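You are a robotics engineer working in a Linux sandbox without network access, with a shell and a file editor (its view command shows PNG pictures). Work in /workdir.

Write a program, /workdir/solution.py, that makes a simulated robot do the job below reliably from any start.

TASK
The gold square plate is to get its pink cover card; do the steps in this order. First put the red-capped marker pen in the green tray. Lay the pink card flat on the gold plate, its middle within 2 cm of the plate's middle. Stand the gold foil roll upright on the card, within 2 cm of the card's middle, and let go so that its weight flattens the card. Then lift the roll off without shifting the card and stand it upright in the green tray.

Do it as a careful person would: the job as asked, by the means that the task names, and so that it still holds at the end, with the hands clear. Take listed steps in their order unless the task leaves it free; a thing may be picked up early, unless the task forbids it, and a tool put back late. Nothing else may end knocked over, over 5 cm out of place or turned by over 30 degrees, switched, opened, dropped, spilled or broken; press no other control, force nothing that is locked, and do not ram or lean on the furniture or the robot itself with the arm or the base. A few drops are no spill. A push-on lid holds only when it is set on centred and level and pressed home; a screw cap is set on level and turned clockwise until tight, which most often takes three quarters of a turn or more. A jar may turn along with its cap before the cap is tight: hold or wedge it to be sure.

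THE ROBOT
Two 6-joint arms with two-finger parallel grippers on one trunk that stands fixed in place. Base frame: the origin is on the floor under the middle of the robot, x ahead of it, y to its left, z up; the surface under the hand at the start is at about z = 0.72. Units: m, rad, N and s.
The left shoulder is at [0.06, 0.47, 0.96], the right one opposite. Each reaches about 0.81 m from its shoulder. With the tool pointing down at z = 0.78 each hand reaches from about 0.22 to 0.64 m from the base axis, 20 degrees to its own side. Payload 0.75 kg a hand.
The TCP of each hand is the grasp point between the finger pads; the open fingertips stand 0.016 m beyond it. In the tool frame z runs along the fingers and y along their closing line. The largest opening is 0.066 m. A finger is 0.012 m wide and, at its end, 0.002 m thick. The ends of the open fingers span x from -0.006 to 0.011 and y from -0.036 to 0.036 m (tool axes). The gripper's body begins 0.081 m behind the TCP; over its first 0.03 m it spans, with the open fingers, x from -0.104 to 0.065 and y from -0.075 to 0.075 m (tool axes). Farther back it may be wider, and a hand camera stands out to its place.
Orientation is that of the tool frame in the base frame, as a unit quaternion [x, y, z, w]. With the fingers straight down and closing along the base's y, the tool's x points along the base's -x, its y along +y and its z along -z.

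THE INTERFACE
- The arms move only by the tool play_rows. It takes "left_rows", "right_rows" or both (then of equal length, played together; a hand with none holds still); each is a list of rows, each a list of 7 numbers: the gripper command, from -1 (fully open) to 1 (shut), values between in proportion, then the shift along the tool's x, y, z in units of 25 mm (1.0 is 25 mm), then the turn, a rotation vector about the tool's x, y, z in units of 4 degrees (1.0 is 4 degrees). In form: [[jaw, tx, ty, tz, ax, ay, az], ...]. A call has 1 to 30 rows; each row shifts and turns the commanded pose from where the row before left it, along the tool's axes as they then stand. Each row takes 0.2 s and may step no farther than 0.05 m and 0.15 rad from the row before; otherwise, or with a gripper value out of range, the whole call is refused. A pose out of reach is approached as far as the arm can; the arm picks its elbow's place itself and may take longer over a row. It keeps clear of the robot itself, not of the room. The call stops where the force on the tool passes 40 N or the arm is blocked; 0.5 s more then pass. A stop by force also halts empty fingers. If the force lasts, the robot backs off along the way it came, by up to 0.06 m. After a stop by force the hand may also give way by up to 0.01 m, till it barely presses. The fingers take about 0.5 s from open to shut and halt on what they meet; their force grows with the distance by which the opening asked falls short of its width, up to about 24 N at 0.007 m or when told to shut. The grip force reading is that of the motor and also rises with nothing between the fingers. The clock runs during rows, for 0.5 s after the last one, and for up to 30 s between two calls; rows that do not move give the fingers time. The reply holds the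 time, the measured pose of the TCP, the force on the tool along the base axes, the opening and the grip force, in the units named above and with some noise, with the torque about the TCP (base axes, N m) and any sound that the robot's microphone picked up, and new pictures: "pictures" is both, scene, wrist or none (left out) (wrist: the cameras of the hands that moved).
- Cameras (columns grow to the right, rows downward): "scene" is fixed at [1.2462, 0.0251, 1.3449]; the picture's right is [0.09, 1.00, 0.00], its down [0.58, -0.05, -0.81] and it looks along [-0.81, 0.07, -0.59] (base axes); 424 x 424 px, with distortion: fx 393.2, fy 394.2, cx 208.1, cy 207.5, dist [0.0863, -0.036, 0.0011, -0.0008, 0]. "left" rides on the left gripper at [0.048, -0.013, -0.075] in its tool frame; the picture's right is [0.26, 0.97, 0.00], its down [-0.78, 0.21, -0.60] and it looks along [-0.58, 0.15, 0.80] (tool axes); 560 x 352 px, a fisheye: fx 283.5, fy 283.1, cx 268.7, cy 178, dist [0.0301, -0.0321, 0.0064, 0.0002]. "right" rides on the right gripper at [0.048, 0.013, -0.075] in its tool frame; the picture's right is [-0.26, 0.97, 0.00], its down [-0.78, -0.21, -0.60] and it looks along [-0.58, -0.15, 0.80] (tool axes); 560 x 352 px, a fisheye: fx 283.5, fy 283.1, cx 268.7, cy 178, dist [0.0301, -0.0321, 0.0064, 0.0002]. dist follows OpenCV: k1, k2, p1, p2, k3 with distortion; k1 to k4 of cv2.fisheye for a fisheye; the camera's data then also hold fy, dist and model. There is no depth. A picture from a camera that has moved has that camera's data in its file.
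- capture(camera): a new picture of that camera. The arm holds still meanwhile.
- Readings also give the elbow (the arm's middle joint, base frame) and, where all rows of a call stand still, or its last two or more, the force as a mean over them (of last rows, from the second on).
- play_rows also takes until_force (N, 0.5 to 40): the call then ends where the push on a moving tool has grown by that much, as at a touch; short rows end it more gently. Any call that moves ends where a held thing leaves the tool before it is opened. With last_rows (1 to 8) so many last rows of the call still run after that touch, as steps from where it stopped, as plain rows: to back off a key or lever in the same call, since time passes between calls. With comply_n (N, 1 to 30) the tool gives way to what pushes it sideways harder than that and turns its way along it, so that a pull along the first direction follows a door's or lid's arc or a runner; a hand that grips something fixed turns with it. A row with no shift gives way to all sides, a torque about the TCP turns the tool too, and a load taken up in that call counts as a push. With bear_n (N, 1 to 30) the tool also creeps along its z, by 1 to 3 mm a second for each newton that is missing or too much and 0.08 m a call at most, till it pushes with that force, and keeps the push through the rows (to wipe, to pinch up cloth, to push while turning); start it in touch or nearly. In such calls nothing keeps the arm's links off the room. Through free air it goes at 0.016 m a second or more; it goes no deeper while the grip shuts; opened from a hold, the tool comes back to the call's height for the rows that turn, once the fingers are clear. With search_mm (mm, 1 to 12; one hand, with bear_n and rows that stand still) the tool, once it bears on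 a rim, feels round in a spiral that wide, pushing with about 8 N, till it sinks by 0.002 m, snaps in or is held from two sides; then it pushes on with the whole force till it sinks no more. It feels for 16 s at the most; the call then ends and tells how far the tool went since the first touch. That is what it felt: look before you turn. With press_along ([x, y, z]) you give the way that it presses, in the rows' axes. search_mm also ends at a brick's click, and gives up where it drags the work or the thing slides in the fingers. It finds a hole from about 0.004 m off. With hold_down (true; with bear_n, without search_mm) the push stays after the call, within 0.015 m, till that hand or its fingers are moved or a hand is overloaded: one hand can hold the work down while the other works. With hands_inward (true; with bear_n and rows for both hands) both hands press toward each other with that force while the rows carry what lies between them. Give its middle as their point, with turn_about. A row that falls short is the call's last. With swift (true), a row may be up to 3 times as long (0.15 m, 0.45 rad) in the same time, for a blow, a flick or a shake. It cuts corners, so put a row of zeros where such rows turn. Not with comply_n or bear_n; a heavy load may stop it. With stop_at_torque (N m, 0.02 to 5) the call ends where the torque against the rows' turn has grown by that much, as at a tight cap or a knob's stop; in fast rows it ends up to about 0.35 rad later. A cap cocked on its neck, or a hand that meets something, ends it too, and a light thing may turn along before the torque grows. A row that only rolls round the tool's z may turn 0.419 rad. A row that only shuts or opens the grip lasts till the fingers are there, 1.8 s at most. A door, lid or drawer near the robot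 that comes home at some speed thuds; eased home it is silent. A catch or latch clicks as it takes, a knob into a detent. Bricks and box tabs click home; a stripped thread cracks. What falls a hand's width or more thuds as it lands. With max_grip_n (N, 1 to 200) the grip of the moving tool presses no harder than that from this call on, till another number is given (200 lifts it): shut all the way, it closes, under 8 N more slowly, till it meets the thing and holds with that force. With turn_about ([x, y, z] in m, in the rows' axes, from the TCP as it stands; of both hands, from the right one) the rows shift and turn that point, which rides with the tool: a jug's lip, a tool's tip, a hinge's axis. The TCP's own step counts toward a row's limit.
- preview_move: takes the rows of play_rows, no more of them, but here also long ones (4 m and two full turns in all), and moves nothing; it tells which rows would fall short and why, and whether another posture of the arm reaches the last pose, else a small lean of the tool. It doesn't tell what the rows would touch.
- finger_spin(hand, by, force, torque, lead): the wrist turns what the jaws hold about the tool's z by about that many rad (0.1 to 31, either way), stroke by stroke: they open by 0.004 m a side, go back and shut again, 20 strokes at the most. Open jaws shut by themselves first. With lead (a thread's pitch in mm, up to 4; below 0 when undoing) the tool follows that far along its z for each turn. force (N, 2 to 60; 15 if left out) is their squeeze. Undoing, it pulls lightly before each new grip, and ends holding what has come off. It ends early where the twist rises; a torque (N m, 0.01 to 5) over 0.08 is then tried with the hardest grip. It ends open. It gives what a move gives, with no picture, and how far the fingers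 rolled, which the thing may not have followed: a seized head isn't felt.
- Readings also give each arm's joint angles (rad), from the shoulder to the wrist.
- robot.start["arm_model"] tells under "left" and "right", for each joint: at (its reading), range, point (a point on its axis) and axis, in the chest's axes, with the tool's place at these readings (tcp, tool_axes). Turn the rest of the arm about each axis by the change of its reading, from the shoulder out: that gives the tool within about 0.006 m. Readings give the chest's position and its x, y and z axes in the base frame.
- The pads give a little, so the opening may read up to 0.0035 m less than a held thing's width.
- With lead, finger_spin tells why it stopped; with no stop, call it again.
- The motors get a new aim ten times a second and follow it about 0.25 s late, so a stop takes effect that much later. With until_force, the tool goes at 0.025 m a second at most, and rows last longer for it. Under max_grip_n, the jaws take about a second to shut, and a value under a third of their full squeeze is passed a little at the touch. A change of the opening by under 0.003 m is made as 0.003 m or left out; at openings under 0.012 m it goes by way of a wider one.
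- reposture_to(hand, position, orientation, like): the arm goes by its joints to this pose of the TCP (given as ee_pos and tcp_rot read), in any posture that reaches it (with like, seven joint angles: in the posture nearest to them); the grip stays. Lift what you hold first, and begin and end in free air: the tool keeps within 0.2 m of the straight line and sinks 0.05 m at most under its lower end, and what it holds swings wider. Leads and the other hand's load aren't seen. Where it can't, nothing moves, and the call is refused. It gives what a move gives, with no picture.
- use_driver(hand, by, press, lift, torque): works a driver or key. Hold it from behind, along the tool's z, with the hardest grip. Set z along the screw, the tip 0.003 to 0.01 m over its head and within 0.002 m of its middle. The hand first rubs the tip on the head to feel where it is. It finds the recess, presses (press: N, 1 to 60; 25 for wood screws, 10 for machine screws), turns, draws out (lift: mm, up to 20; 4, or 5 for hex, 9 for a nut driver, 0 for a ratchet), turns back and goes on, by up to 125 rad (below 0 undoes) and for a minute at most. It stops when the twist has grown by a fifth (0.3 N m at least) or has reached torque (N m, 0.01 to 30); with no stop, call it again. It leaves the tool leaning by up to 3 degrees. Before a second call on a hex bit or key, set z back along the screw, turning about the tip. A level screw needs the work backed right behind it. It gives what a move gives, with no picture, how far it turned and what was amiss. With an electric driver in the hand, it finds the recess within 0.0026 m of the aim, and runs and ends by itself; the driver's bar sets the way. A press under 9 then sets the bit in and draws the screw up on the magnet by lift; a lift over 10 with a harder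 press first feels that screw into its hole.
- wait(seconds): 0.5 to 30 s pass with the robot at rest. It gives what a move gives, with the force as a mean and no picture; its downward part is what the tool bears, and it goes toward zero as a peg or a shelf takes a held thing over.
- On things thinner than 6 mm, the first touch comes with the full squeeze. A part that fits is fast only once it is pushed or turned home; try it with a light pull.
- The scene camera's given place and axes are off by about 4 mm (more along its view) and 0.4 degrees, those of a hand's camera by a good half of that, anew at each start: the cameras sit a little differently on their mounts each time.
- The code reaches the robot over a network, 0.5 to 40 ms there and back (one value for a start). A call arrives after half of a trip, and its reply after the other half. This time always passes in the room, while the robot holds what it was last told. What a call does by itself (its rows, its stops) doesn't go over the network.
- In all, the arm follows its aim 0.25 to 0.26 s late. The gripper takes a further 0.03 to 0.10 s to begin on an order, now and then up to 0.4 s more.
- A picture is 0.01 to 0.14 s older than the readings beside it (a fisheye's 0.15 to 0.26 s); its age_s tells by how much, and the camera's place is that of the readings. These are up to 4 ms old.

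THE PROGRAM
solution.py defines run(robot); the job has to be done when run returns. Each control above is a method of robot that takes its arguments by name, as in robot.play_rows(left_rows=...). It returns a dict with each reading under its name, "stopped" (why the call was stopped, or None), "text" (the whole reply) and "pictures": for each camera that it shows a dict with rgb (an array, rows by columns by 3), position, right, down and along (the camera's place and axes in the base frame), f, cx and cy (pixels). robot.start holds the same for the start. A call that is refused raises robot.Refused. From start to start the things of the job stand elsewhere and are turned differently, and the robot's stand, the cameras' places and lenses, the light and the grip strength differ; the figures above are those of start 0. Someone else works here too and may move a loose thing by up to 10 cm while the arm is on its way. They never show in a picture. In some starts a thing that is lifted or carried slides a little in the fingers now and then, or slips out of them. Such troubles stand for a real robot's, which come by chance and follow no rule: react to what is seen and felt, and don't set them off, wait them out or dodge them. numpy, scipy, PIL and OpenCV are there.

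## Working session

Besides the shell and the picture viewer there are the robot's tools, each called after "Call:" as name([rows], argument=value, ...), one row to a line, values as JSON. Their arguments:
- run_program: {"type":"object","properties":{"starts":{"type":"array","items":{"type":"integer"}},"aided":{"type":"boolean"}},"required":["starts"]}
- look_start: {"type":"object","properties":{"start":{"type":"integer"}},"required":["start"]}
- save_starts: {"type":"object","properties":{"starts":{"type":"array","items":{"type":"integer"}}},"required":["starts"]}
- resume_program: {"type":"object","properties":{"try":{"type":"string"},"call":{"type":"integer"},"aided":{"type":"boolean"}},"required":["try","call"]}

Start 0 reads:
clock: 0.0
left_ee_pos: [0.4364, 0.2915, 1.0065]
left_tcp_rot: [0.001, 1.0, 0.003, -0.006]
left_ft_force: [0.3, 0.1, -0.5]
left_moment: [-0.02, -0.02, 0.0]
left_width: 0.066
left_gripper_force: 0.0
left_joint angles: [0.442, 0.211, 0.0, 1.477, 0.002, 1.47, 0.44]
left_elbow: [0.1701, 0.418, 1.241]
right_ee_pos: [0.2838, -0.0574, 1.0533]
right_tcp_rot: [0.001, 1.0, -0.005, -0.003]
right_ft_force: [0.1, 0.8, 0.1]
right_moment: [-0.08, -0.02, -0.03]
right_width: 0.066
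right_gripper_force: 0.2
right_joint angles: [1.073, 0.414, 0.0, 1.018, 0.002, 1.724, 1.073]
right_elbow: [0.143, -0.316, 1.2112]
chest position: [0.0001, -0.0, 0.96]
chest axes: [[1.0, -0.0004, 0.0], [0.0004, 1.0, 0.0], [0.0, 0.0, 1.0]]
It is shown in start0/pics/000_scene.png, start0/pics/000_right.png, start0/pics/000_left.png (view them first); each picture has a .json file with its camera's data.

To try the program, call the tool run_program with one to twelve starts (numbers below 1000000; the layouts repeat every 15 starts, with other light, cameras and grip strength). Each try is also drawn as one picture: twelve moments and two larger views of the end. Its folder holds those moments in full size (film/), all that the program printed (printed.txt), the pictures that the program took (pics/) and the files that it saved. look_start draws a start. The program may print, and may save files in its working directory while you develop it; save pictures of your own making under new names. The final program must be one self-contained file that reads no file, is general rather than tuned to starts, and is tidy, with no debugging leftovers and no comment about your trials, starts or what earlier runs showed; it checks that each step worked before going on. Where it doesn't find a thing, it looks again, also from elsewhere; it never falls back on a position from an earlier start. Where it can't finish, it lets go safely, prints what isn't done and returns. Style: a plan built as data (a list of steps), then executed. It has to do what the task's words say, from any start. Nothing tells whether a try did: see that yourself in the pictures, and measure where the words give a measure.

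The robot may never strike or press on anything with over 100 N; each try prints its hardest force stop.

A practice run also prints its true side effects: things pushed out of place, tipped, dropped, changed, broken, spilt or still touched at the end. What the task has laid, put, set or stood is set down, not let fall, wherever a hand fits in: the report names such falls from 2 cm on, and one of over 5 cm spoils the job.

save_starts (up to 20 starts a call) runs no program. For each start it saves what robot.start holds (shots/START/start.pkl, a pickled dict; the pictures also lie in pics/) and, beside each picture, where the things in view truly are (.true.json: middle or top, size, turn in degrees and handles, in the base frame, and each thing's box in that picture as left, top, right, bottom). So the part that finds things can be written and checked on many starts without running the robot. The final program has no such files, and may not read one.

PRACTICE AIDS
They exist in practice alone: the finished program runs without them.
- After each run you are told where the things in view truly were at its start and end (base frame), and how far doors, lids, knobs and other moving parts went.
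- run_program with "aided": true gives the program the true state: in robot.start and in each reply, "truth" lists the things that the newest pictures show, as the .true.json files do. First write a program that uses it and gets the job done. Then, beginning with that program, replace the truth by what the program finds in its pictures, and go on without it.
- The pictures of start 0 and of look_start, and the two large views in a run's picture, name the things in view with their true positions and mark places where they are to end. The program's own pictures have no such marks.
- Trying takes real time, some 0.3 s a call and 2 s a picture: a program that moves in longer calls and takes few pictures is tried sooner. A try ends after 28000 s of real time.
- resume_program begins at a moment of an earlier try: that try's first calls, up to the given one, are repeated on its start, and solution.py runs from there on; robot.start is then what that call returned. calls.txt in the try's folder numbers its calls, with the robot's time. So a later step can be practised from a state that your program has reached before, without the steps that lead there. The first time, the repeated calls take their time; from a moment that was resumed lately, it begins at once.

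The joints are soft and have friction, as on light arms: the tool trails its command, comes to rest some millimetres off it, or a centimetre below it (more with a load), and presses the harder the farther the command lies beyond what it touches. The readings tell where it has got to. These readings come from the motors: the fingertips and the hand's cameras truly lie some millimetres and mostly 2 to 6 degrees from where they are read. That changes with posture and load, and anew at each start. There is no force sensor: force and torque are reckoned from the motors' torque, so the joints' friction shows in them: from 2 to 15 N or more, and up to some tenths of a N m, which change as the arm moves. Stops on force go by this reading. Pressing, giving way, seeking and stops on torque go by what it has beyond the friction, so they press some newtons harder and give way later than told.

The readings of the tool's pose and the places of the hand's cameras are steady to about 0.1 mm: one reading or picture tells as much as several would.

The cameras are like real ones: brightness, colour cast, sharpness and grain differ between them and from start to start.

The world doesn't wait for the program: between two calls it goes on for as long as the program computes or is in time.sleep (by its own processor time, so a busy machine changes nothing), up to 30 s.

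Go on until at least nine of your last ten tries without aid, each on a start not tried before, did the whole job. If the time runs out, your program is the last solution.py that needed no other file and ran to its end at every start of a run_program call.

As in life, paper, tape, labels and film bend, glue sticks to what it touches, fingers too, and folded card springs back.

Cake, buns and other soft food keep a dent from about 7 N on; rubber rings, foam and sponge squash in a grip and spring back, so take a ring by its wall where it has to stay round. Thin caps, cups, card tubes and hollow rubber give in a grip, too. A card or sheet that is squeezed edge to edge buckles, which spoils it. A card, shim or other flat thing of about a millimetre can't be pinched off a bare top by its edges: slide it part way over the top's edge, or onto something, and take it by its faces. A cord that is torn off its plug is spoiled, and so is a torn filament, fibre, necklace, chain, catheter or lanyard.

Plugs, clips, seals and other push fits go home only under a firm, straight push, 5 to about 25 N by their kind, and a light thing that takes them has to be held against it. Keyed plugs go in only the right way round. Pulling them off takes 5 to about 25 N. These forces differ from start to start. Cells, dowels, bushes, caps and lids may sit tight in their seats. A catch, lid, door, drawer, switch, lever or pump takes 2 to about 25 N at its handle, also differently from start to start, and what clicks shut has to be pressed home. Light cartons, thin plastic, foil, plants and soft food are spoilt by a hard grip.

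```bash
cd /workdir; ls -laR . | head -60; cat start0/pics/*.json; nproc; python3 -c "import cv2, scipy, numpy; print(cv2.__version__, scipy.__version__, numpy.__version__)"
```

```text
.:
total 16
drwxr-xr-x  4 agent agent 4096 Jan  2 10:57 .
drwxr-xr-x 22 root  root  4096 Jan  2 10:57 ..
drwxr-xr-x  2 agent agent 4096 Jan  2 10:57 pics
drwxr-xr-x  3 agent agent 4096 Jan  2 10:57 start0

./pics:
total 8
drwxr-xr-x 2 agent agent 4096 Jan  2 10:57 .
drwxr-xr-x 4 agent agent 4096 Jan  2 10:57 ..

./start0:
total 12
drwxr-xr-x 3 agent agent 4096 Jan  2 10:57 .
drwxr-xr-x 4 agent agent 4096 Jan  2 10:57 ..
drwxr-xr-x 2 agent agent 4096 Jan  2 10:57 pics

./start0/pics:
total 744
drwxr-xr-x 2 agent agent   4096 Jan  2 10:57 .
drwxr-xr-x 3 agent agent   4096 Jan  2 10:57 ..
-rw-r--r-- 1 agent agent    271 Jan  1  1970 000_left.json
-rw-r--r-- 1 agent agent 251237 Jan  1  1970 000_left.png
-rw-r--r-- 1 agent agent    276 Jan  1  1970 000_right.json
-rw-r--r-- 1 agent agent 277993 Jan  1  1970 000_right.png
-rw-r--r-- 1 agent agent    275 Jan  1  1970 000_scene.json
-rw-r--r-- 1 agent agent 207641 Jan  1  1970 000_scene.png
{"position": [0.39, 0.2782, 1.0804], "right": [-0.2529, 0.9674, 0.0076], "down": [0.784, 0.2003, 0.5876], "along": [0.5669, 0.1546, -0.8092], "f": 283.5, "cx": 268.7, "cy": 178.0, "fy": 283.1, "dist": [0.0301, -0.0321, 0.0064, 0.0002], "model": "fisheye", "age_s": 0.255}{"position": [0.2361, -0.0443, 1.129], "right": [0.2587, 0.9659, -0.0118], "down": [0.7791, -0.2014, 0.5937], "along": [0.5712, -0.1627, -0.8046], "f": 283.5, "cx": 268.7, "cy": 178.0, "fy": 283.1, "dist": [0.0301, -0.0321, 0.0064, 0.0002], "model": "fisheye", "age_s": 0.234}{"position": [1.2462, 0.0251, 1.3449], "right": [0.0904, 0.9959, 0.0], "down": [0.5832, -0.0529, -0.8106], "along": [-0.8073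, 0.0733, -0.5856], "f": 393.2, "cx": 208.1, "cy": 207.5, "fy": 394.2, "dist": [0.0863, -0.036, 0.0011, -0.0008, 0], "model": "radial", "age_s": 0.065}2
4.12.0 1.16.1 2.3.5
```

View /workdir/start0/pics/000_scene.png

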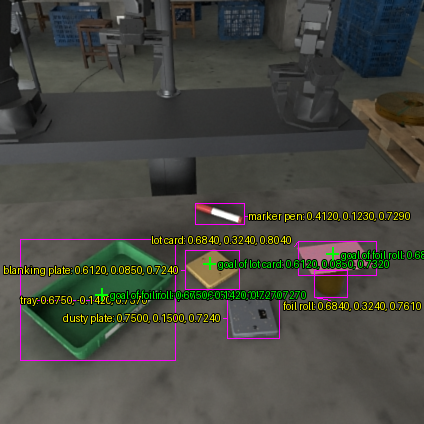

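View /workdir/start0/pics/000_right.png

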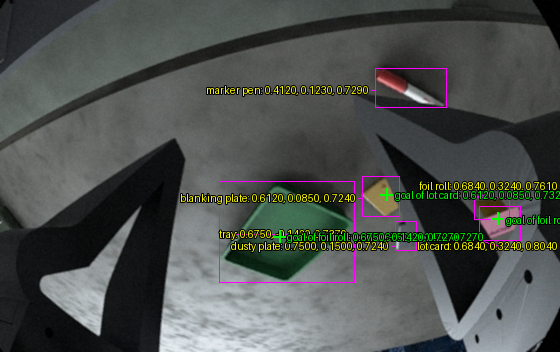

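View /workdir/start0/pics/000_left.png

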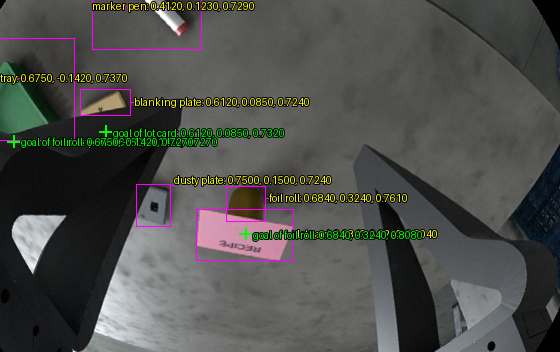

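Call:
save_starts(starts=[0,1,2,3,4,5,6,7,8,9,10,11,12,13,14,15,16,17,18,19])

```text
shots/0: start.pkl, pics/000_scene.true.json, pics/000_right.true.json, pics/000_left.true.json
shots/1: start.pkl, pics/000_scene.true.json, pics/000_right.true.json, pics/000_left.true.json
shots/2: start.pkl, pics/000_scene.true.json, pics/000_right.true.json, pics/000_left.true.json
shots/3: start.pkl, pics/000_scene.true.json, pics/000_right.true.json, pics/000_left.true.json
shots/4: start.pkl, pics/000_scene.true.json, pics/000_right.true.json, pics/000_left.true.json
shots/5: start.pkl, pics/000_scene.true.json, pics/000_right.true.json, pics/000_left.true.json
shots/6: start.pkl, pics/000_scene.true.json, pics/000_right.true.json, pics/000_left.true.json
shots/7: start.pkl, pics/000_scene.true.json, pics/000_right.true.json, pics/000_left.true.json
shots/8: start.pkl, pics/000_scene.true.json, pics/000_right.true.json, pics/000_left.true.json
shots/9: start.pkl, pics/000_scene.true.json, pics/000_right.true.json, pics/000_left.true.json
shots/10: start.pkl, pics/000_scene.true.json, pics/000_right.true.json, pics/000_left.true.json
shots/11: start.pkl, pics/000_scene.true.json, pics/000_right.true.json, pics/000_left.true.json
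shots/12: start.pkl, pics/000_scene.true.json, pics/000_right.true.json, pics/000_left.true.json
shots/13: start.pkl, pics/000_scene.true.json, pics/000_right.true.json, pics/000_left.true.json
shots/14: start.pkl, pics/000_scene.true.json, pics/000_right.true.json, pics/000_left.true.json
shots/15: start.pkl, pics/000_scene.true.json, pics/000_right.true.json, pics/000_left.true.json
shots/16: start.pkl, pics/000_scene.true.json, pics/000_right.true.json, pics/000_left.true.json
shots/17: start.pkl, pics/000_scene.true.json, pics/000_right.true.json, pics/000_left.true.json
shots/18: start.pkl, pics/000_scene.true.json, pics/000_right.true.json, pics/000_left.true.json
shots/19: start.pkl, pics/000_scene.true.json, pics/000_right.true.json, pics/000_left.true.json
```

```bash
cd /workdir; ls -R shots | head -30; cat shots/0/pics/*scene.true.json
```

```text
shots:
0
1
10
11
12
13
14
15
16
17
18
19
2
3
4
5
6
7
8
9

shots/0:
pics
start.pkl

shots/0/pics:
000_left.json
000_left.png
000_left.true.json
{"time_s": 0.0, "things": [{"name": "marker pen", "centre": [0.412, 0.123, 0.729], "size": [0.135, 0.02, 0.018], "yaw": -124.0, "tilt": 0, "foot_top_z": [0.72, 0.738], "box": [195, 203, 244, 224]}, {"name": "tray", "centre": [0.675, -0.142, 0.737], "size": [0.24, 0.17, 0.035], "yaw": 137.0, "tilt": 0, "foot_top_z": [0.72, 0.755], "box": [20, 239, 175, 360]}, {"name": "lot card", "centre": [0.684, 0.324, 0.804], "size": [0.127, 0.076, 0.002], "yaw": -85.0, "tilt": 0, "foot_top_z": [0.803, 0.805], "box": [298, 241, 376, 275]}, {"name": "blanking plate", "centre": [0.612, 0.085, 0.724], "size": [0.086, 0.086, 0.009], "yaw": 34.0, "tilt": 0, "foot_top_z": [0.72, 0.729], "box": [185, 250, 239, 289]}, {"name": "foil roll", "centre": [0.684, 0.324, 0.761], "size": [0.056, 0.056, 0.083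], "yaw": -85.0, "tilt": 0, "foot_top_z": [0.72, 0.803], "box": [314, 270, 347, 297]}, {"name": "dusty plate", "centre": [0.75, 0.15, 0.724], "size": [0.086, 0.086, 0.009], "yaw": 180.0, "tilt": 0, "foot_top_z": [0.72, 0.729], "box": [227, 297, 279, 338]}]}
```

```bash
cd /workdir; cat > tools_show.py <<'E'
import json,pickle,glob
for s in range(20):
    st=pickle.load(open(f'shots/{s}/start.pkl','rb'))
    t=json.load(open(f'shots/{s}/pics/000_scene.true.json'))
    print('---',s, 'L',st['left_ee_pos'],'R',st['right_ee_pos'], st['pictures']['scene']['position'])
    for th in t['things']:
        print('   ',th['name'],th['centre'],th['size'],th['yaw'],th['tilt'],th['foot_top_z'],{k:v for k,v in th.items() if k not in('name','centre','size','yaw','tilt','foot_top_z','box')})
st=pickle.load(open(f'shots/0/start.pkl','rb'))
for k,v in st.items():
    if k!='pictures': print(k,':',v)
for k,v in st['pictures'].items(): print(k,{a:(b if a!='rgb' else b.shape) for a,b in v.items()})
E
python3 tools_show.py
python3 - <<'E'
from PIL import Image
for name,r in (('a',range(0,9)),('b',range(9,18))):
    W=Image.new('RGB',(424*3,424*3))
    for i,s in enumerate(r):
        W.paste(Image.open(f'/workdir/shots/{s}/pics/000_scene.png'),((i%3)*424,(i//3)*424))
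    W.save(f'/workdir/pics/m_{name}.png')
E
```

```text
--- 0 L [0.4364, 0.2915, 1.0065] R [0.2838, -0.0574, 1.0533] [1.2462 0.0251 1.3449]
    marker pen [0.412, 0.123, 0.729] [0.135, 0.02, 0.018] -124.0 0 [0.72, 0.738] {}
    tray [0.675, -0.142, 0.737] [0.24, 0.17, 0.035] 137.0 0 [0.72, 0.755] {}
    lot card [0.684, 0.324, 0.804] [0.127, 0.076, 0.002] -85.0 0 [0.803, 0.805] {}
    blanking plate [0.612, 0.085, 0.724] [0.086, 0.086, 0.009] 34.0 0 [0.72, 0.729] {}
    foil roll [0.684, 0.324, 0.761] [0.056, 0.056, 0.083] -85.0 0 [0.72, 0.803] {}
    dusty plate [0.75, 0.15, 0.724] [0.086, 0.086, 0.009] 180.0 0 [0.72, 0.729] {}
--- 1 L [0.4126, 0.363, 1.0309] R [0.3521, -0.0312, 0.969] [ 1.1617 -0.6135  1.5532]
    marker pen [0.362, 0.117, 0.729] [0.135, 0.02, 0.018] -68.0 0 [0.72, 0.738] {}
    tray [0.471, -0.122, 0.737] [0.24, 0.17, 0.035] -7.0 0 [0.72, 0.755] {}
    lot card [0.638, 0.27, 0.804] [0.127, 0.076, 0.002] 158.0 0 [0.803, 0.805] {}
    blanking plate [0.488, 0.234, 0.724] [0.086, 0.086, 0.009] -63.0 0 [0.72, 0.729] {}
    foil roll [0.638, 0.27, 0.761] [0.056, 0.056, 0.083] 158.0 0 [0.72, 0.803] {}
    dusty plate [0.674, 0.15, 0.724] [0.086, 0.086, 0.009] 180.0 0 [0.72, 0.729] {}
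--- 2 L [0.4049, 0.2542, 1.0275] R [0.3327, -0.1206, 1.0141] [ 0.9164 -0.5553  1.4706]
    marker pen [0.404, -0.026, 0.729] [0.135, 0.02, 0.018] 108.0 0 [0.72, 0.738] {}
    tray [0.614, -0.218, 0.737] [0.24, 0.17, 0.035] 94.0 0 [0.72, 0.755] {}
    lot card [0.369, 0.222, 0.804] [0.127, 0.076, 0.002] 66.0 0 [0.803, 0.805] {}
    blanking plate [0.581, 0.085, 0.724] [0.086, 0.086, 0.009] 60.0 0 [0.72, 0.729] {}
    foil roll [0.369, 0.222, 0.761] [0.056, 0.056, 0.083] 66.0 0 [0.72, 0.803] {}
    dusty plate [0.69, 0.158, 0.724] [0.086, 0.086, 0.009] -135.0 0 [0.72, 0.729] {}
--- 3 L [0.3031, 0.1839, 1.0895] R [0.3484, -0.0629, 1.0346] [1.2373 0.6806 1.6206]
    marker pen [0.432, 0.061, 0.729] [0.135, 0.02, 0.018] -77.0 0 [0.72, 0.738] {}
    tray [0.618, -0.148, 0.737] [0.24, 0.17, 0.035] -70.0 0 [0.72, 0.755] {}
    lot card [0.652, 0.302, 0.804] [0.127, 0.076, 0.002] -34.0 0 [0.803, 0.805] {}
    blanking plate [0.58, 0.181, 0.724] [0.086, 0.086, 0.009] 118.0 0 [0.72, 0.729] {}
    foil roll [0.652, 0.302, 0.761] [0.056, 0.056, 0.083] -34.0 0 [0.72, 0.803] {}
--- 4 L [0.3176, 0.1575, 1.0861] R [0.2841, -0.0575, 1.0505] [1.2151 0.1883 1.4597]
    marker pen [0.552, 0.132, 0.729] [0.135, 0.02, 0.018] 28.0 0 [0.72, 0.738] {}
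    tray [0.451, -0.213, 0.737] [0.24, 0.17, 0.035] -1.0 0 [0.72, 0.755] {}
    lot card [0.728, 0.325, 0.804] [0.127, 0.076, 0.002] -121.0 0 [0.803, 0.805] {}
    blanking plate [0.545, -0.017, 0.724] [0.086, 0.086, 0.009] 89.0 0 [0.72, 0.729] {}
    foil roll [0.728, 0.325, 0.761] [0.056, 0.056, 0.083] -121.0 0 [0.72, 0.803] {}
--- 5 L [0.3653, 0.3662, 1.0566] R [0.2881, -0.0341, 1.0491] [ 1.3602 -0.3824  1.6973]
    marker pen [0.506, 0.268, 0.729] [0.135, 0.02, 0.018] -133.0 0 [0.72, 0.738] {}
    tray [0.601, -0.199, 0.737] [0.24, 0.17, 0.035] -34.0 0 [0.72, 0.755] {}
    lot card [0.596, 0.418, 0.804] [0.127, 0.076, 0.002] 143.0 0 [0.803, 0.805] {}
    blanking plate [0.491, 0.129, 0.724] [0.086, 0.086, 0.009] 31.0 0 [0.72, 0.729] {}
    foil roll [0.596, 0.418, 0.761] [0.056, 0.056, 0.083] 143.0 0 [0.72, 0.803] {}
--- 6 L [0.3317, 0.1268, 1.0477] R [0.3753, -0.1833, 1.0188] [ 0.8753 -0.6399  1.4866]
    marker pen [0.408, -0.048, 0.729] [0.135, 0.02, 0.018] -113.0 0 [0.72, 0.738] {}
    tray [0.518, -0.307, 0.737] [0.24, 0.17, 0.035] -97.0 0 [0.72, 0.755] {}
    lot card [0.67, 0.182, 0.804] [0.127, 0.076, 0.002] -66.0 0 [0.803, 0.805] {}
    blanking plate [0.531, 0.067, 0.724] [0.086, 0.086, 0.009] -131.0 0 [0.72, 0.729] {}
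    foil roll [0.67, 0.182, 0.761] [0.056, 0.056, 0.083] -66.0 0 [0.72, 0.803] {}
--- 7 L [0.3424, 0.2397, 1.0666] R [0.3501, -0.0513, 0.9683] [ 1.1746 -0.1384  1.356 ]
    marker pen [0.46, 0.219, 0.729] [0.135, 0.02, 0.018] 154.0 0 [0.72, 0.738] {}
    tray [0.633, -0.127, 0.737] [0.24, 0.17, 0.035] -114.0 0 [0.72, 0.755] {}
    lot card [0.612, 0.315, 0.804] [0.127, 0.076, 0.002] -41.0 0 [0.803, 0.805] {}
    blanking plate [0.633, 0.093, 0.724] [0.086, 0.086, 0.009] 28.0 0 [0.72, 0.729] {}
    foil roll [0.612, 0.315, 0.761] [0.056, 0.056, 0.083] -41.0 0 [0.72, 0.803] {}
--- 8 L [0.4355, 0.3794, 1.0484] R [0.3536, -0.0005, 0.9676] [ 1.0794 -0.0827  1.4594]
    marker pen [0.412, 0.31, 0.729] [0.135, 0.02, 0.018] 142.0 0 [0.72, 0.738] {}
    tray [0.55, -0.078, 0.737] [0.24, 0.17, 0.035] -157.0 0 [0.72, 0.755] {}
    lot card [0.638, 0.343, 0.804] [0.127, 0.076, 0.002] -120.0 0 [0.803, 0.805] {}
    blanking plate [0.465, 0.168, 0.724] [0.086, 0.086, 0.009] -171.0 0 [0.72, 0.729] {}
    foil roll [0.638, 0.343, 0.761] [0.056, 0.056, 0.083] -120.0 0 [0.72, 0.803] {}
--- 9 L [0.3586, 0.4693, 1.0166] R [0.3542, 0.0123, 0.9675] [ 1.2213 -0.2608  1.6909]
    marker pen [0.302, 0.219, 0.729] [0.135, 0.02, 0.018] -74.0 0 [0.72, 0.738] {}
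    tray [0.57, -0.027, 0.737] [0.24, 0.17, 0.035] 129.0 0 [0.72, 0.755] {}
    lot card [0.598, 0.38, 0.804] [0.127, 0.076, 0.002] 18.0 0 [0.803, 0.805] {}
    blanking plate [0.493, 0.397, 0.724] [0.086, 0.086, 0.009] -23.0 0 [0.72, 0.729] {}
    foil roll [0.598, 0.38, 0.761] [0.056, 0.056, 0.083] 18.0 0 [0.72, 0.803] {}
--- 10 L [0.3206, 0.151, 1.0434] R [0.337, -0.1078, 1.0173] [ 1.1779 -0.2725  1.4242]
    marker pen [0.405, -0.099, 0.729] [0.135, 0.02, 0.018] 60.0 0 [0.72, 0.738] {}
    tray [0.643, -0.22, 0.737] [0.24, 0.17, 0.035] 0.0 0 [0.72, 0.755] {}
    lot card [0.735, 0.286, 0.804] [0.127, 0.076, 0.002] 166.0 0 [0.803, 0.805] {}
    blanking plate [0.526, 0.122, 0.724] [0.086, 0.086, 0.009] -126.0 0 [0.72, 0.729] {}
    foil roll [0.735, 0.286, 0.761] [0.056, 0.056, 0.083] 166.0 0 [0.72, 0.803] {}
--- 11 L [0.4045, 0.3446, 1.0416] R [0.3423, -0.0915, 1.0152] [ 0.6197 -0.677   1.4085]
    marker pen [0.36, 0.281, 0.729] [0.135, 0.02, 0.018] 80.0 0 [0.72, 0.738] {}
    tray [0.449, -0.201, 0.737] [0.24, 0.17, 0.035] 6.0 0 [0.72, 0.755] {}
    lot card [0.647, 0.26, 0.804] [0.127, 0.076, 0.002] -63.0 0 [0.803, 0.805] {}
    blanking plate [0.536, 0.241, 0.724] [0.086, 0.086, 0.009] 91.0 0 [0.72, 0.729] {}
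    foil roll [0.647, 0.26, 0.761] [0.056, 0.056, 0.083] -63.0 0 [0.72, 0.803] {}
--- 12 L [0.3758, 0.4078, 1.07] R [0.29, -0.001, 1.0424] [ 0.6177 -0.6154  1.4125]
    marker pen [0.258, 0.036, 0.729] [0.135, 0.02, 0.018] 125.0 0 [0.72, 0.738] {}
    tray [0.59, 0.027, 0.737] [0.24, 0.17, 0.035] 90.0 0 [0.72, 0.755] {}
    lot card [0.328, 0.281, 0.804] [0.127, 0.076, 0.002] 59.0 0 [0.803, 0.805] {}
    blanking plate [0.347, 0.103, 0.724] [0.086, 0.086, 0.009] 84.0 0 [0.72, 0.729] {}
    foil roll [0.328, 0.281, 0.761] [0.056, 0.056, 0.083] 59.0 0 [0.72, 0.803] {}
    dusty plate [0.536, 0.313, 0.724] [0.086, 0.086, 0.009] -135.0 0 [0.72, 0.729] {}
--- 13 L [0.3594, 0.2148, 1.0023] R [0.3429, -0.0858, 0.9697] [ 0.9791 -0.4377  1.4541]
    marker pen [0.452, 0.122, 0.729] [0.135, 0.02, 0.018] -59.0 0 [0.72, 0.738] {}
    tray [0.538, -0.172, 0.737] [0.24, 0.17, 0.035] 9.0 0 [0.72, 0.755] {}
    lot card [0.699, 0.213, 0.804] [0.127, 0.076, 0.002] 156.0 0 [0.803, 0.805] {}
    blanking plate [0.605, 0.073, 0.724] [0.086, 0.086, 0.009] -29.0 0 [0.72, 0.729] {}
    foil roll [0.699, 0.213, 0.761] [0.056, 0.056, 0.083] 156.0 0 [0.72, 0.803] {}
--- 14 L [0.3336, 0.4092, 1.0461] R [0.2863, 0.0426, 0.967] [0.9567 0.0709 1.9004]
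    marker pen [0.24, 0.511, 0.729] [0.135, 0.02, 0.018] 132.0 0 [0.72, 0.738] {}
    tray [0.639, 0.467, 0.737] [0.24, 0.17, 0.035] -7.0 0 [0.72, 0.755] {}
    lot card [0.28, 0.765, 0.804] [0.127, 0.076, 0.002] -31.0 0 [0.803, 0.805] {}
    blanking plate [0.351, 0.536, 0.724] [0.086, 0.086, 0.009] 67.0 0 [0.72, 0.729] {}
    foil roll [0.28, 0.765, 0.761] [0.056, 0.056, 0.083] -31.0 0 [0.72, 0.803] {}
--- 15 L [0.3039, 0.1821, 1.074] R [0.3373, -0.106, 1.0117] [1.1656 0.2056 1.4393]
    marker pen [0.412, 0.123, 0.729] [0.135, 0.02, 0.018] -124.0 0 [0.72, 0.738] {}
    tray [0.675, -0.142, 0.737] [0.24, 0.17, 0.035] 137.0 0 [0.72, 0.755] {}
    lot card [0.684, 0.324, 0.804] [0.127, 0.076, 0.002] -85.0 0 [0.803, 0.805] {}
    blanking plate [0.612, 0.085, 0.724] [0.086, 0.086, 0.009] 34.0 0 [0.72, 0.729] {}
    foil roll [0.684, 0.324, 0.761] [0.056, 0.056, 0.083] -85.0 0 [0.72, 0.803] {}
--- 16 L [0.3489, 0.2311, 1.0611] R [0.2872, -0.0409, 1.0433] [ 1.0027 -0.7984  1.5412]
    marker pen [0.362, 0.117, 0.729] [0.135, 0.02, 0.018] -68.0 0 [0.72, 0.738] {}
    tray [0.471, -0.122, 0.737] [0.24, 0.17, 0.035] -7.0 0 [0.72, 0.755] {}
    lot card [0.638, 0.27, 0.804] [0.127, 0.076, 0.002] 158.0 0 [0.803, 0.805] {}
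    blanking plate [0.488, 0.234, 0.724] [0.086, 0.086, 0.009] -63.0 0 [0.72, 0.729] {}
    foil roll [0.638, 0.27, 0.761] [0.056, 0.056, 0.083] 158.0 0 [0.72, 0.803] {}
--- 17 L [0.4126, 0.2045, 0.991] R [0.3404, -0.096, 0.9691] [ 0.9504 -0.5039  1.4869]
    marker pen [0.404, -0.026, 0.729] [0.135, 0.02, 0.018] 108.0 0 [0.72, 0.738] {}
    tray [0.614, -0.218, 0.737] [0.24, 0.17, 0.035] 94.0 0 [0.72, 0.755] {}
    lot card [0.369, 0.222, 0.804] [0.127, 0.076, 0.002] 66.0 0 [0.803, 0.805] {}
    blanking plate [0.581, 0.085, 0.724] [0.086, 0.086, 0.009] 60.0 0 [0.72, 0.729] {}
    foil roll [0.369, 0.222, 0.761] [0.056, 0.056, 0.083] 66.0 0 [0.72, 0.803] {}
    dusty plate [0.69, 0.158, 0.724] [0.086, 0.086, 0.009] -135.0 0 [0.72, 0.729] {}
--- 18 L [0.4271, 0.3225, 1.0601] R [0.3508, -0.0445, 1.0188] [ 0.5661 -0.5295  1.5704]
    marker pen [0.432, 0.061, 0.729] [0.135, 0.02, 0.018] -77.0 0 [0.72, 0.738] {}
    tray [0.618, -0.148, 0.737] [0.24, 0.17, 0.035] -70.0 0 [0.72, 0.755] {}
    lot card [0.652, 0.302, 0.804] [0.127, 0.076, 0.002] -34.0 0 [0.803, 0.805] {}
    blanking plate [0.58, 0.181, 0.724] [0.086, 0.086, 0.009] 118.0 0 [0.72, 0.729] {}
    foil roll [0.652, 0.302, 0.761] [0.056, 0.056, 0.083] -34.0 0 [0.72, 0.803] {}
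--- 19 L [0.3159, 0.1611, 1.075] R [0.2762, -0.0898, 1.0698] [0.4851 0.8532 1.3451]
    marker pen [0.552, 0.132, 0.729] [0.135, 0.02, 0.018] 28.0 0 [0.72, 0.738] {}
    tray [0.451, -0.213, 0.737] [0.24, 0.17, 0.035] -1.0 0 [0.72, 0.755] {}
    lot card [0.728, 0.325, 0.804] [0.127, 0.076, 0.002] -121.0 0 [0.803, 0.805] {}
    blanking plate [0.545, -0.017, 0.724] [0.086, 0.086, 0.009] 89.0 0 [0.72, 0.729] {}
    foil roll [0.728, 0.325, 0.761] [0.056, 0.056, 0.083] -121.0 0 [0.72, 0.803] {}
stopped : None
text : clock: 0.0
left_ee_pos: [0.4364, 0.2915, 1.0065]
left_tcp_rot: [0.001, 1.0, 0.003, -0.006]
left_ft_force: [0.3, 0.1, -0.5]
left_moment: [-0.02, -0.02, 0.0]
left_width: 0.066
left_gripper_force: 0.0
left_joint angles: [0.442, 0.211, 0.0, 1.477, 0.002, 1.47, 0.44]
left_elbow: [0.1701, 0.418, 1.241]
right_ee_pos: [0.2838, -0.0574, 1.0533]
right_tcp_rot: [0.001, 1.0, -0.005, -0.003]
right_ft_force: [0.1, 0.8, 0.1]
right_moment: [-0.08, -0.02, -0.03]
right_width: 0.066
right_gripper_force: 0.2
right_joint angles: [1.073, 0.414, 0.0, 1.018, 0.002, 1.724, 1.073]
right_elbow: [0.143, -0.316, 1.2112]
chest position: [0.0001, -0.0, 0.96]
chest axes: [[1.0, -0.0004, 0.0], [0.0004, 1.0, 0.0], [0.0, 0.0, 1.0]]
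clock : 0.0
left_ee_pos : [0.4364, 0.2915, 1.0065]
left_tcp_rot : [0.001, 1.0, 0.003, -0.006]
left_ft_force : [0.3, 0.1, -0.5]
left_moment : [-0.02, -0.02, 0.0]
left_width : 0.066
left_gripper_force : 0.0
left_joint angles : [0.442, 0.211, 0.0, 1.477, 0.002, 1.47, 0.44]
left_elbow : [0.1701, 0.418, 1.241]
right_ee_pos : [0.2838, -0.0574, 1.0533]
right_tcp_rot : [0.001, 1.0, -0.005, -0.003]
right_ft_force : [0.1, 0.8, 0.1]
right_moment : [-0.08, -0.02, -0.03]
right_width : 0.066
right_gripper_force : 0.2
right_joint angles : [1.073, 0.414, 0.0, 1.018, 0.002, 1.724, 1.073]
right_elbow : [0.143, -0.316, 1.2112]
chest position : [0.0001, -0.0, 0.96]
chest axes : [[1.0, -0.0004, 0.0], [0.0004, 1.0, 0.0], [0.0, 0.0, 1.0]]
arm_model : {'left': {'at': [0.44157, 0.21084, 0.0, 1.47602, 0.00192, 1.46922, 0.43947], 'range': [[-3.05433, 3.05433], [-1.81514, 1.22173], [0.0, 0.0], [0.03491, 3.10669], [-3.05433, 3.05433], [-1.8326, 2.19911], [-3.05433, 3.05433]], 'point': [[0.06, 0.47, -0.0481], [0.06, 0.47, 0.0], [0.06, 0.47, 0.0], [0.1694, 0.4183, 0.2809], [0.349, 0.3334, 0.2577], [0.4388, 0.2909, 0.2462], [0.4373, 0.2914, 0.1414]], 'axis': [[0.0, 0.0, -1.0], [0.4274, 0.9041, 0.0], [0.0, 0.0, 0.0], [0.4274, 0.9041, 0.0], [-0.898, 0.4245, 0.1158], [0.4272, 0.9042, -0.0019], [0.0139, -0.0044, 0.9999]], 'slides': [False, False, False, False, False, False, False], 'tcp': [0.4361, 0.2918, 0.0464], 'tool_axes': [[-0.9999, 0.001, 0.0131], [0.0011, 1.0, 0.0044], [-0.0131, 0.0044, -0.9999]]}, 'right': {'at': [1.07355, 0.41312, 0.0, 1.01665, 0.0014, 1.72439, 1.07373], 'range': [[-3.05433, 3.05433], [-1.81514, 1.22173], [0.0, 0.0], [0.03491, 3.10669], [-3.05433, 3.05433], [-1.8326, 2.19911], [-3.05433, 3.05433]], 'point': [[0.06, -0.47, -0.048], [0.06, -0.47, 0.0], [0.06, -0.47, 0.0], [0.1435, -0.3162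, 0.2509], [0.2379, -0.1422, 0.279], [0.2852, -0.0552, 0.2931], [0.2844, -0.0563, 0.1883]], 'axis': [[0.0, 0.0, 1.0], [-0.8789, 0.4771, 0.0], [0.0, 0.0, 0.0], [-0.8789, 0.4771, 0.0], [0.4723, 0.8701, 0.1406], [-0.879, 0.4769, 0.0014], [-0.0072, -0.0104, -0.9999]], 'slides': [False, False, False, False, False, False, False], 'tcp': [0.2838, -0.0573, 0.0933], 'tool_axes': [[-1.0, 0.0009, 0.0064], [0.0008, 0.9999, -0.0104], [-0.0064, -0.0104, -0.9999]]}}
scene {'position': array([1.2462, 0.0251, 1.3449]), 'right': array([0.0904, 0.9959, 0.    ]), 'down': array([ 0.5832, -0.0529, -0.8106]), 'along': array([-0.8073,  0.0733, -0.5856]), 'f': 393.2, 'cx': 208.1, 'cy': 207.5, 'fy': 394.2, 'dist': array([ 0.0863, -0.036 ,  0.0011, -0.0008,  0.    ]), 'model': 'radial', 'age_s': 0.065, 'rgb': (424, 424, 3)}
right {'position': array([ 0.2361, -0.0443,  1.129 ]), 'right': array([ 0.2587,  0.9659, -0.0118]), 'down': array([ 0.7791, -0.2014,  0.5937]), 'along': array([ 0.5712, -0.1627, -0.8046]), 'f': 283.5, 'cx': 268.7, 'cy': 178.0, 'fy': 283.1, 'dist': array([ 0.0301, -0.0321,  0.0064,  0.0002]), 'model': 'fisheye', 'age_s': 0.234, 'rgb': (352, 560, 3)}
left {'position': array([0.39  , 0.2782, 1.0804]), 'right': array([-0.2529,  0.9674,  0.0076]), 'down': array([0.784 , 0.2003, 0.5876]), 'along': array([ 0.5669,  0.1546, -0.8092]), 'f': 283.5, 'cx': 268.7, 'cy': 178.0, 'fy': 283.1, 'dist': array([ 0.0301, -0.0321,  0.0064,  0.0002]), 'model': 'fisheye', 'age_s': 0.255, 'rgb': (352, 560, 3)}
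```

View /workdir/pics/m_a.png

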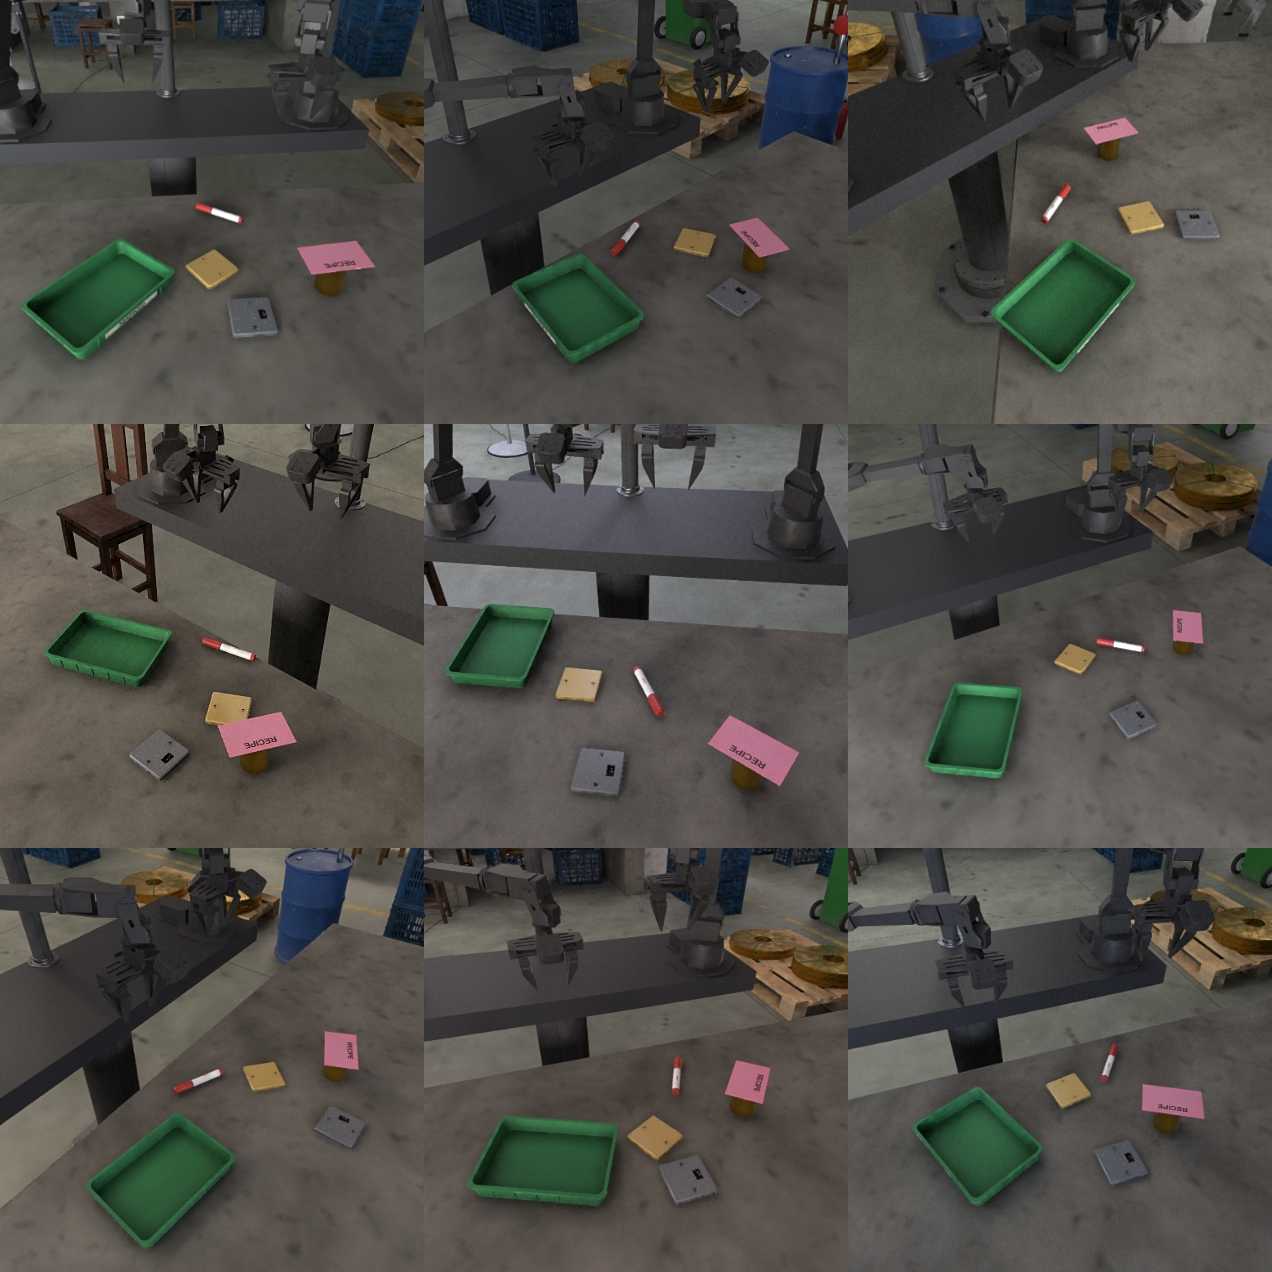

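View /workdir/pics/m_b.png

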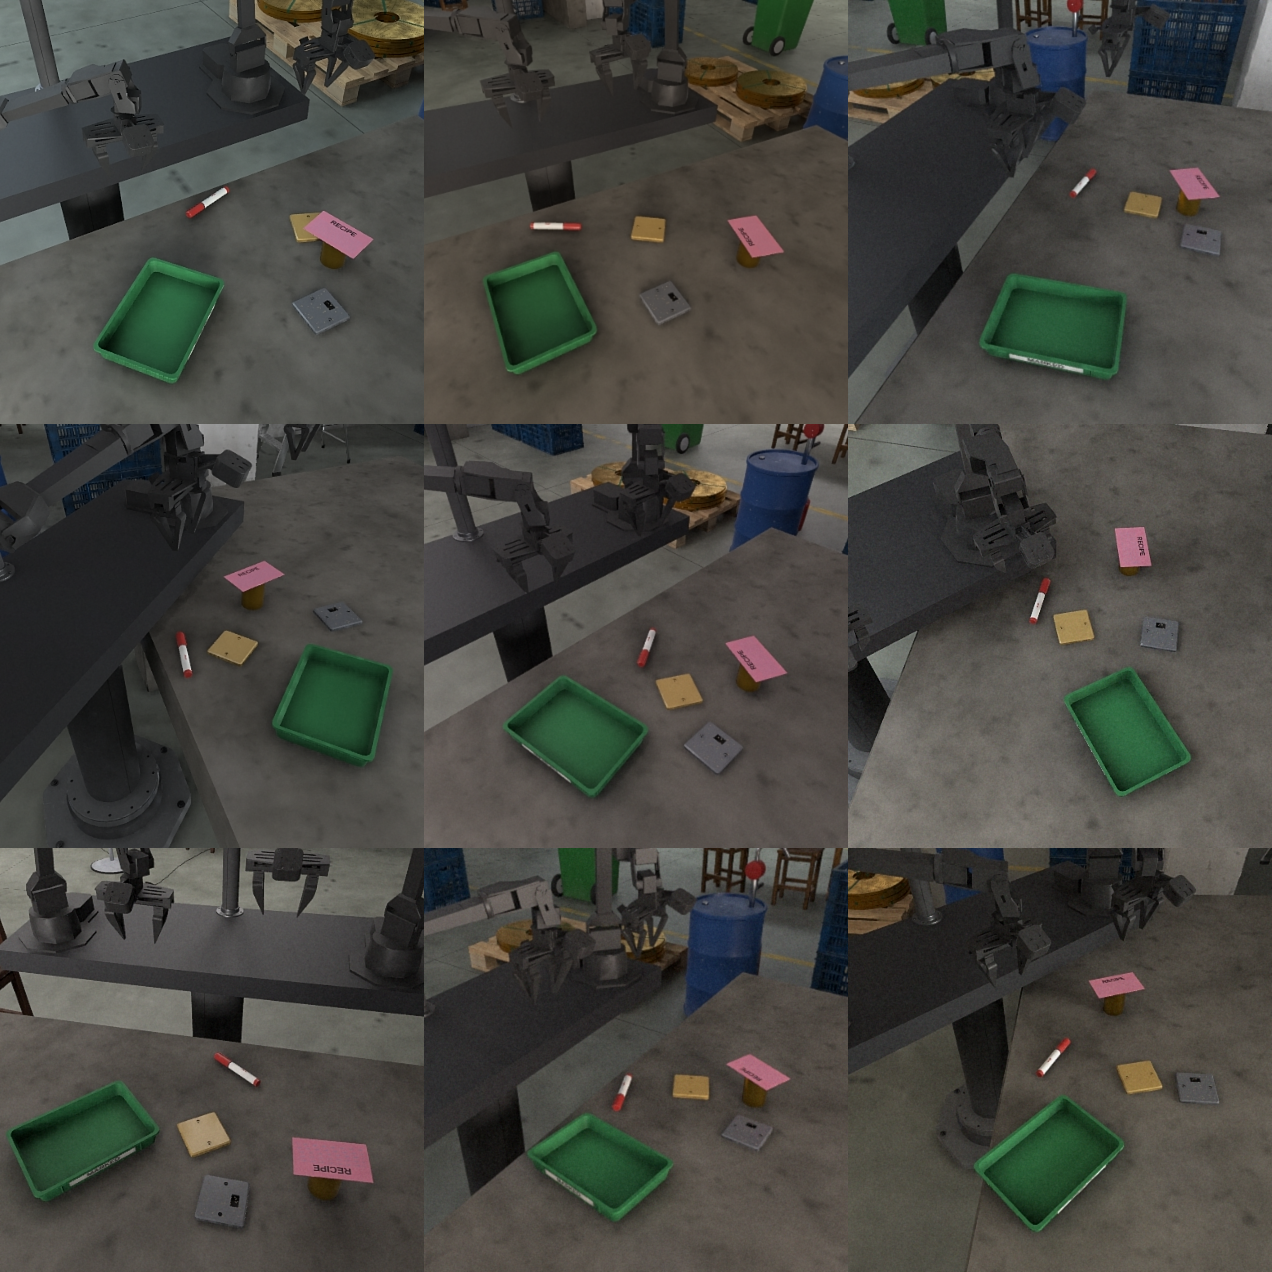

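```bash
cd /workdir; python3 - <<'E'
from PIL import Image
W=Image.new('RGB',(560*2,352*4))
for i,s in enumerate([1,2,8,12]):
    W.paste(Image.open(f'/workdir/shots/{s}/pics/000_left.png'),(0,i*352))
    W.paste(Image.open(f'/workdir/shots/{s}/pics/000_right.png'),(560,i*352))
W.save('pics/m_a.png')
im=Image.open('shots/4/pics/000_scene.png').crop((0,0,424,424)).resize((1272,1272),Image.BICUBIC); im.save('pics/m_b.png')
E
```

```text
(no output)
```

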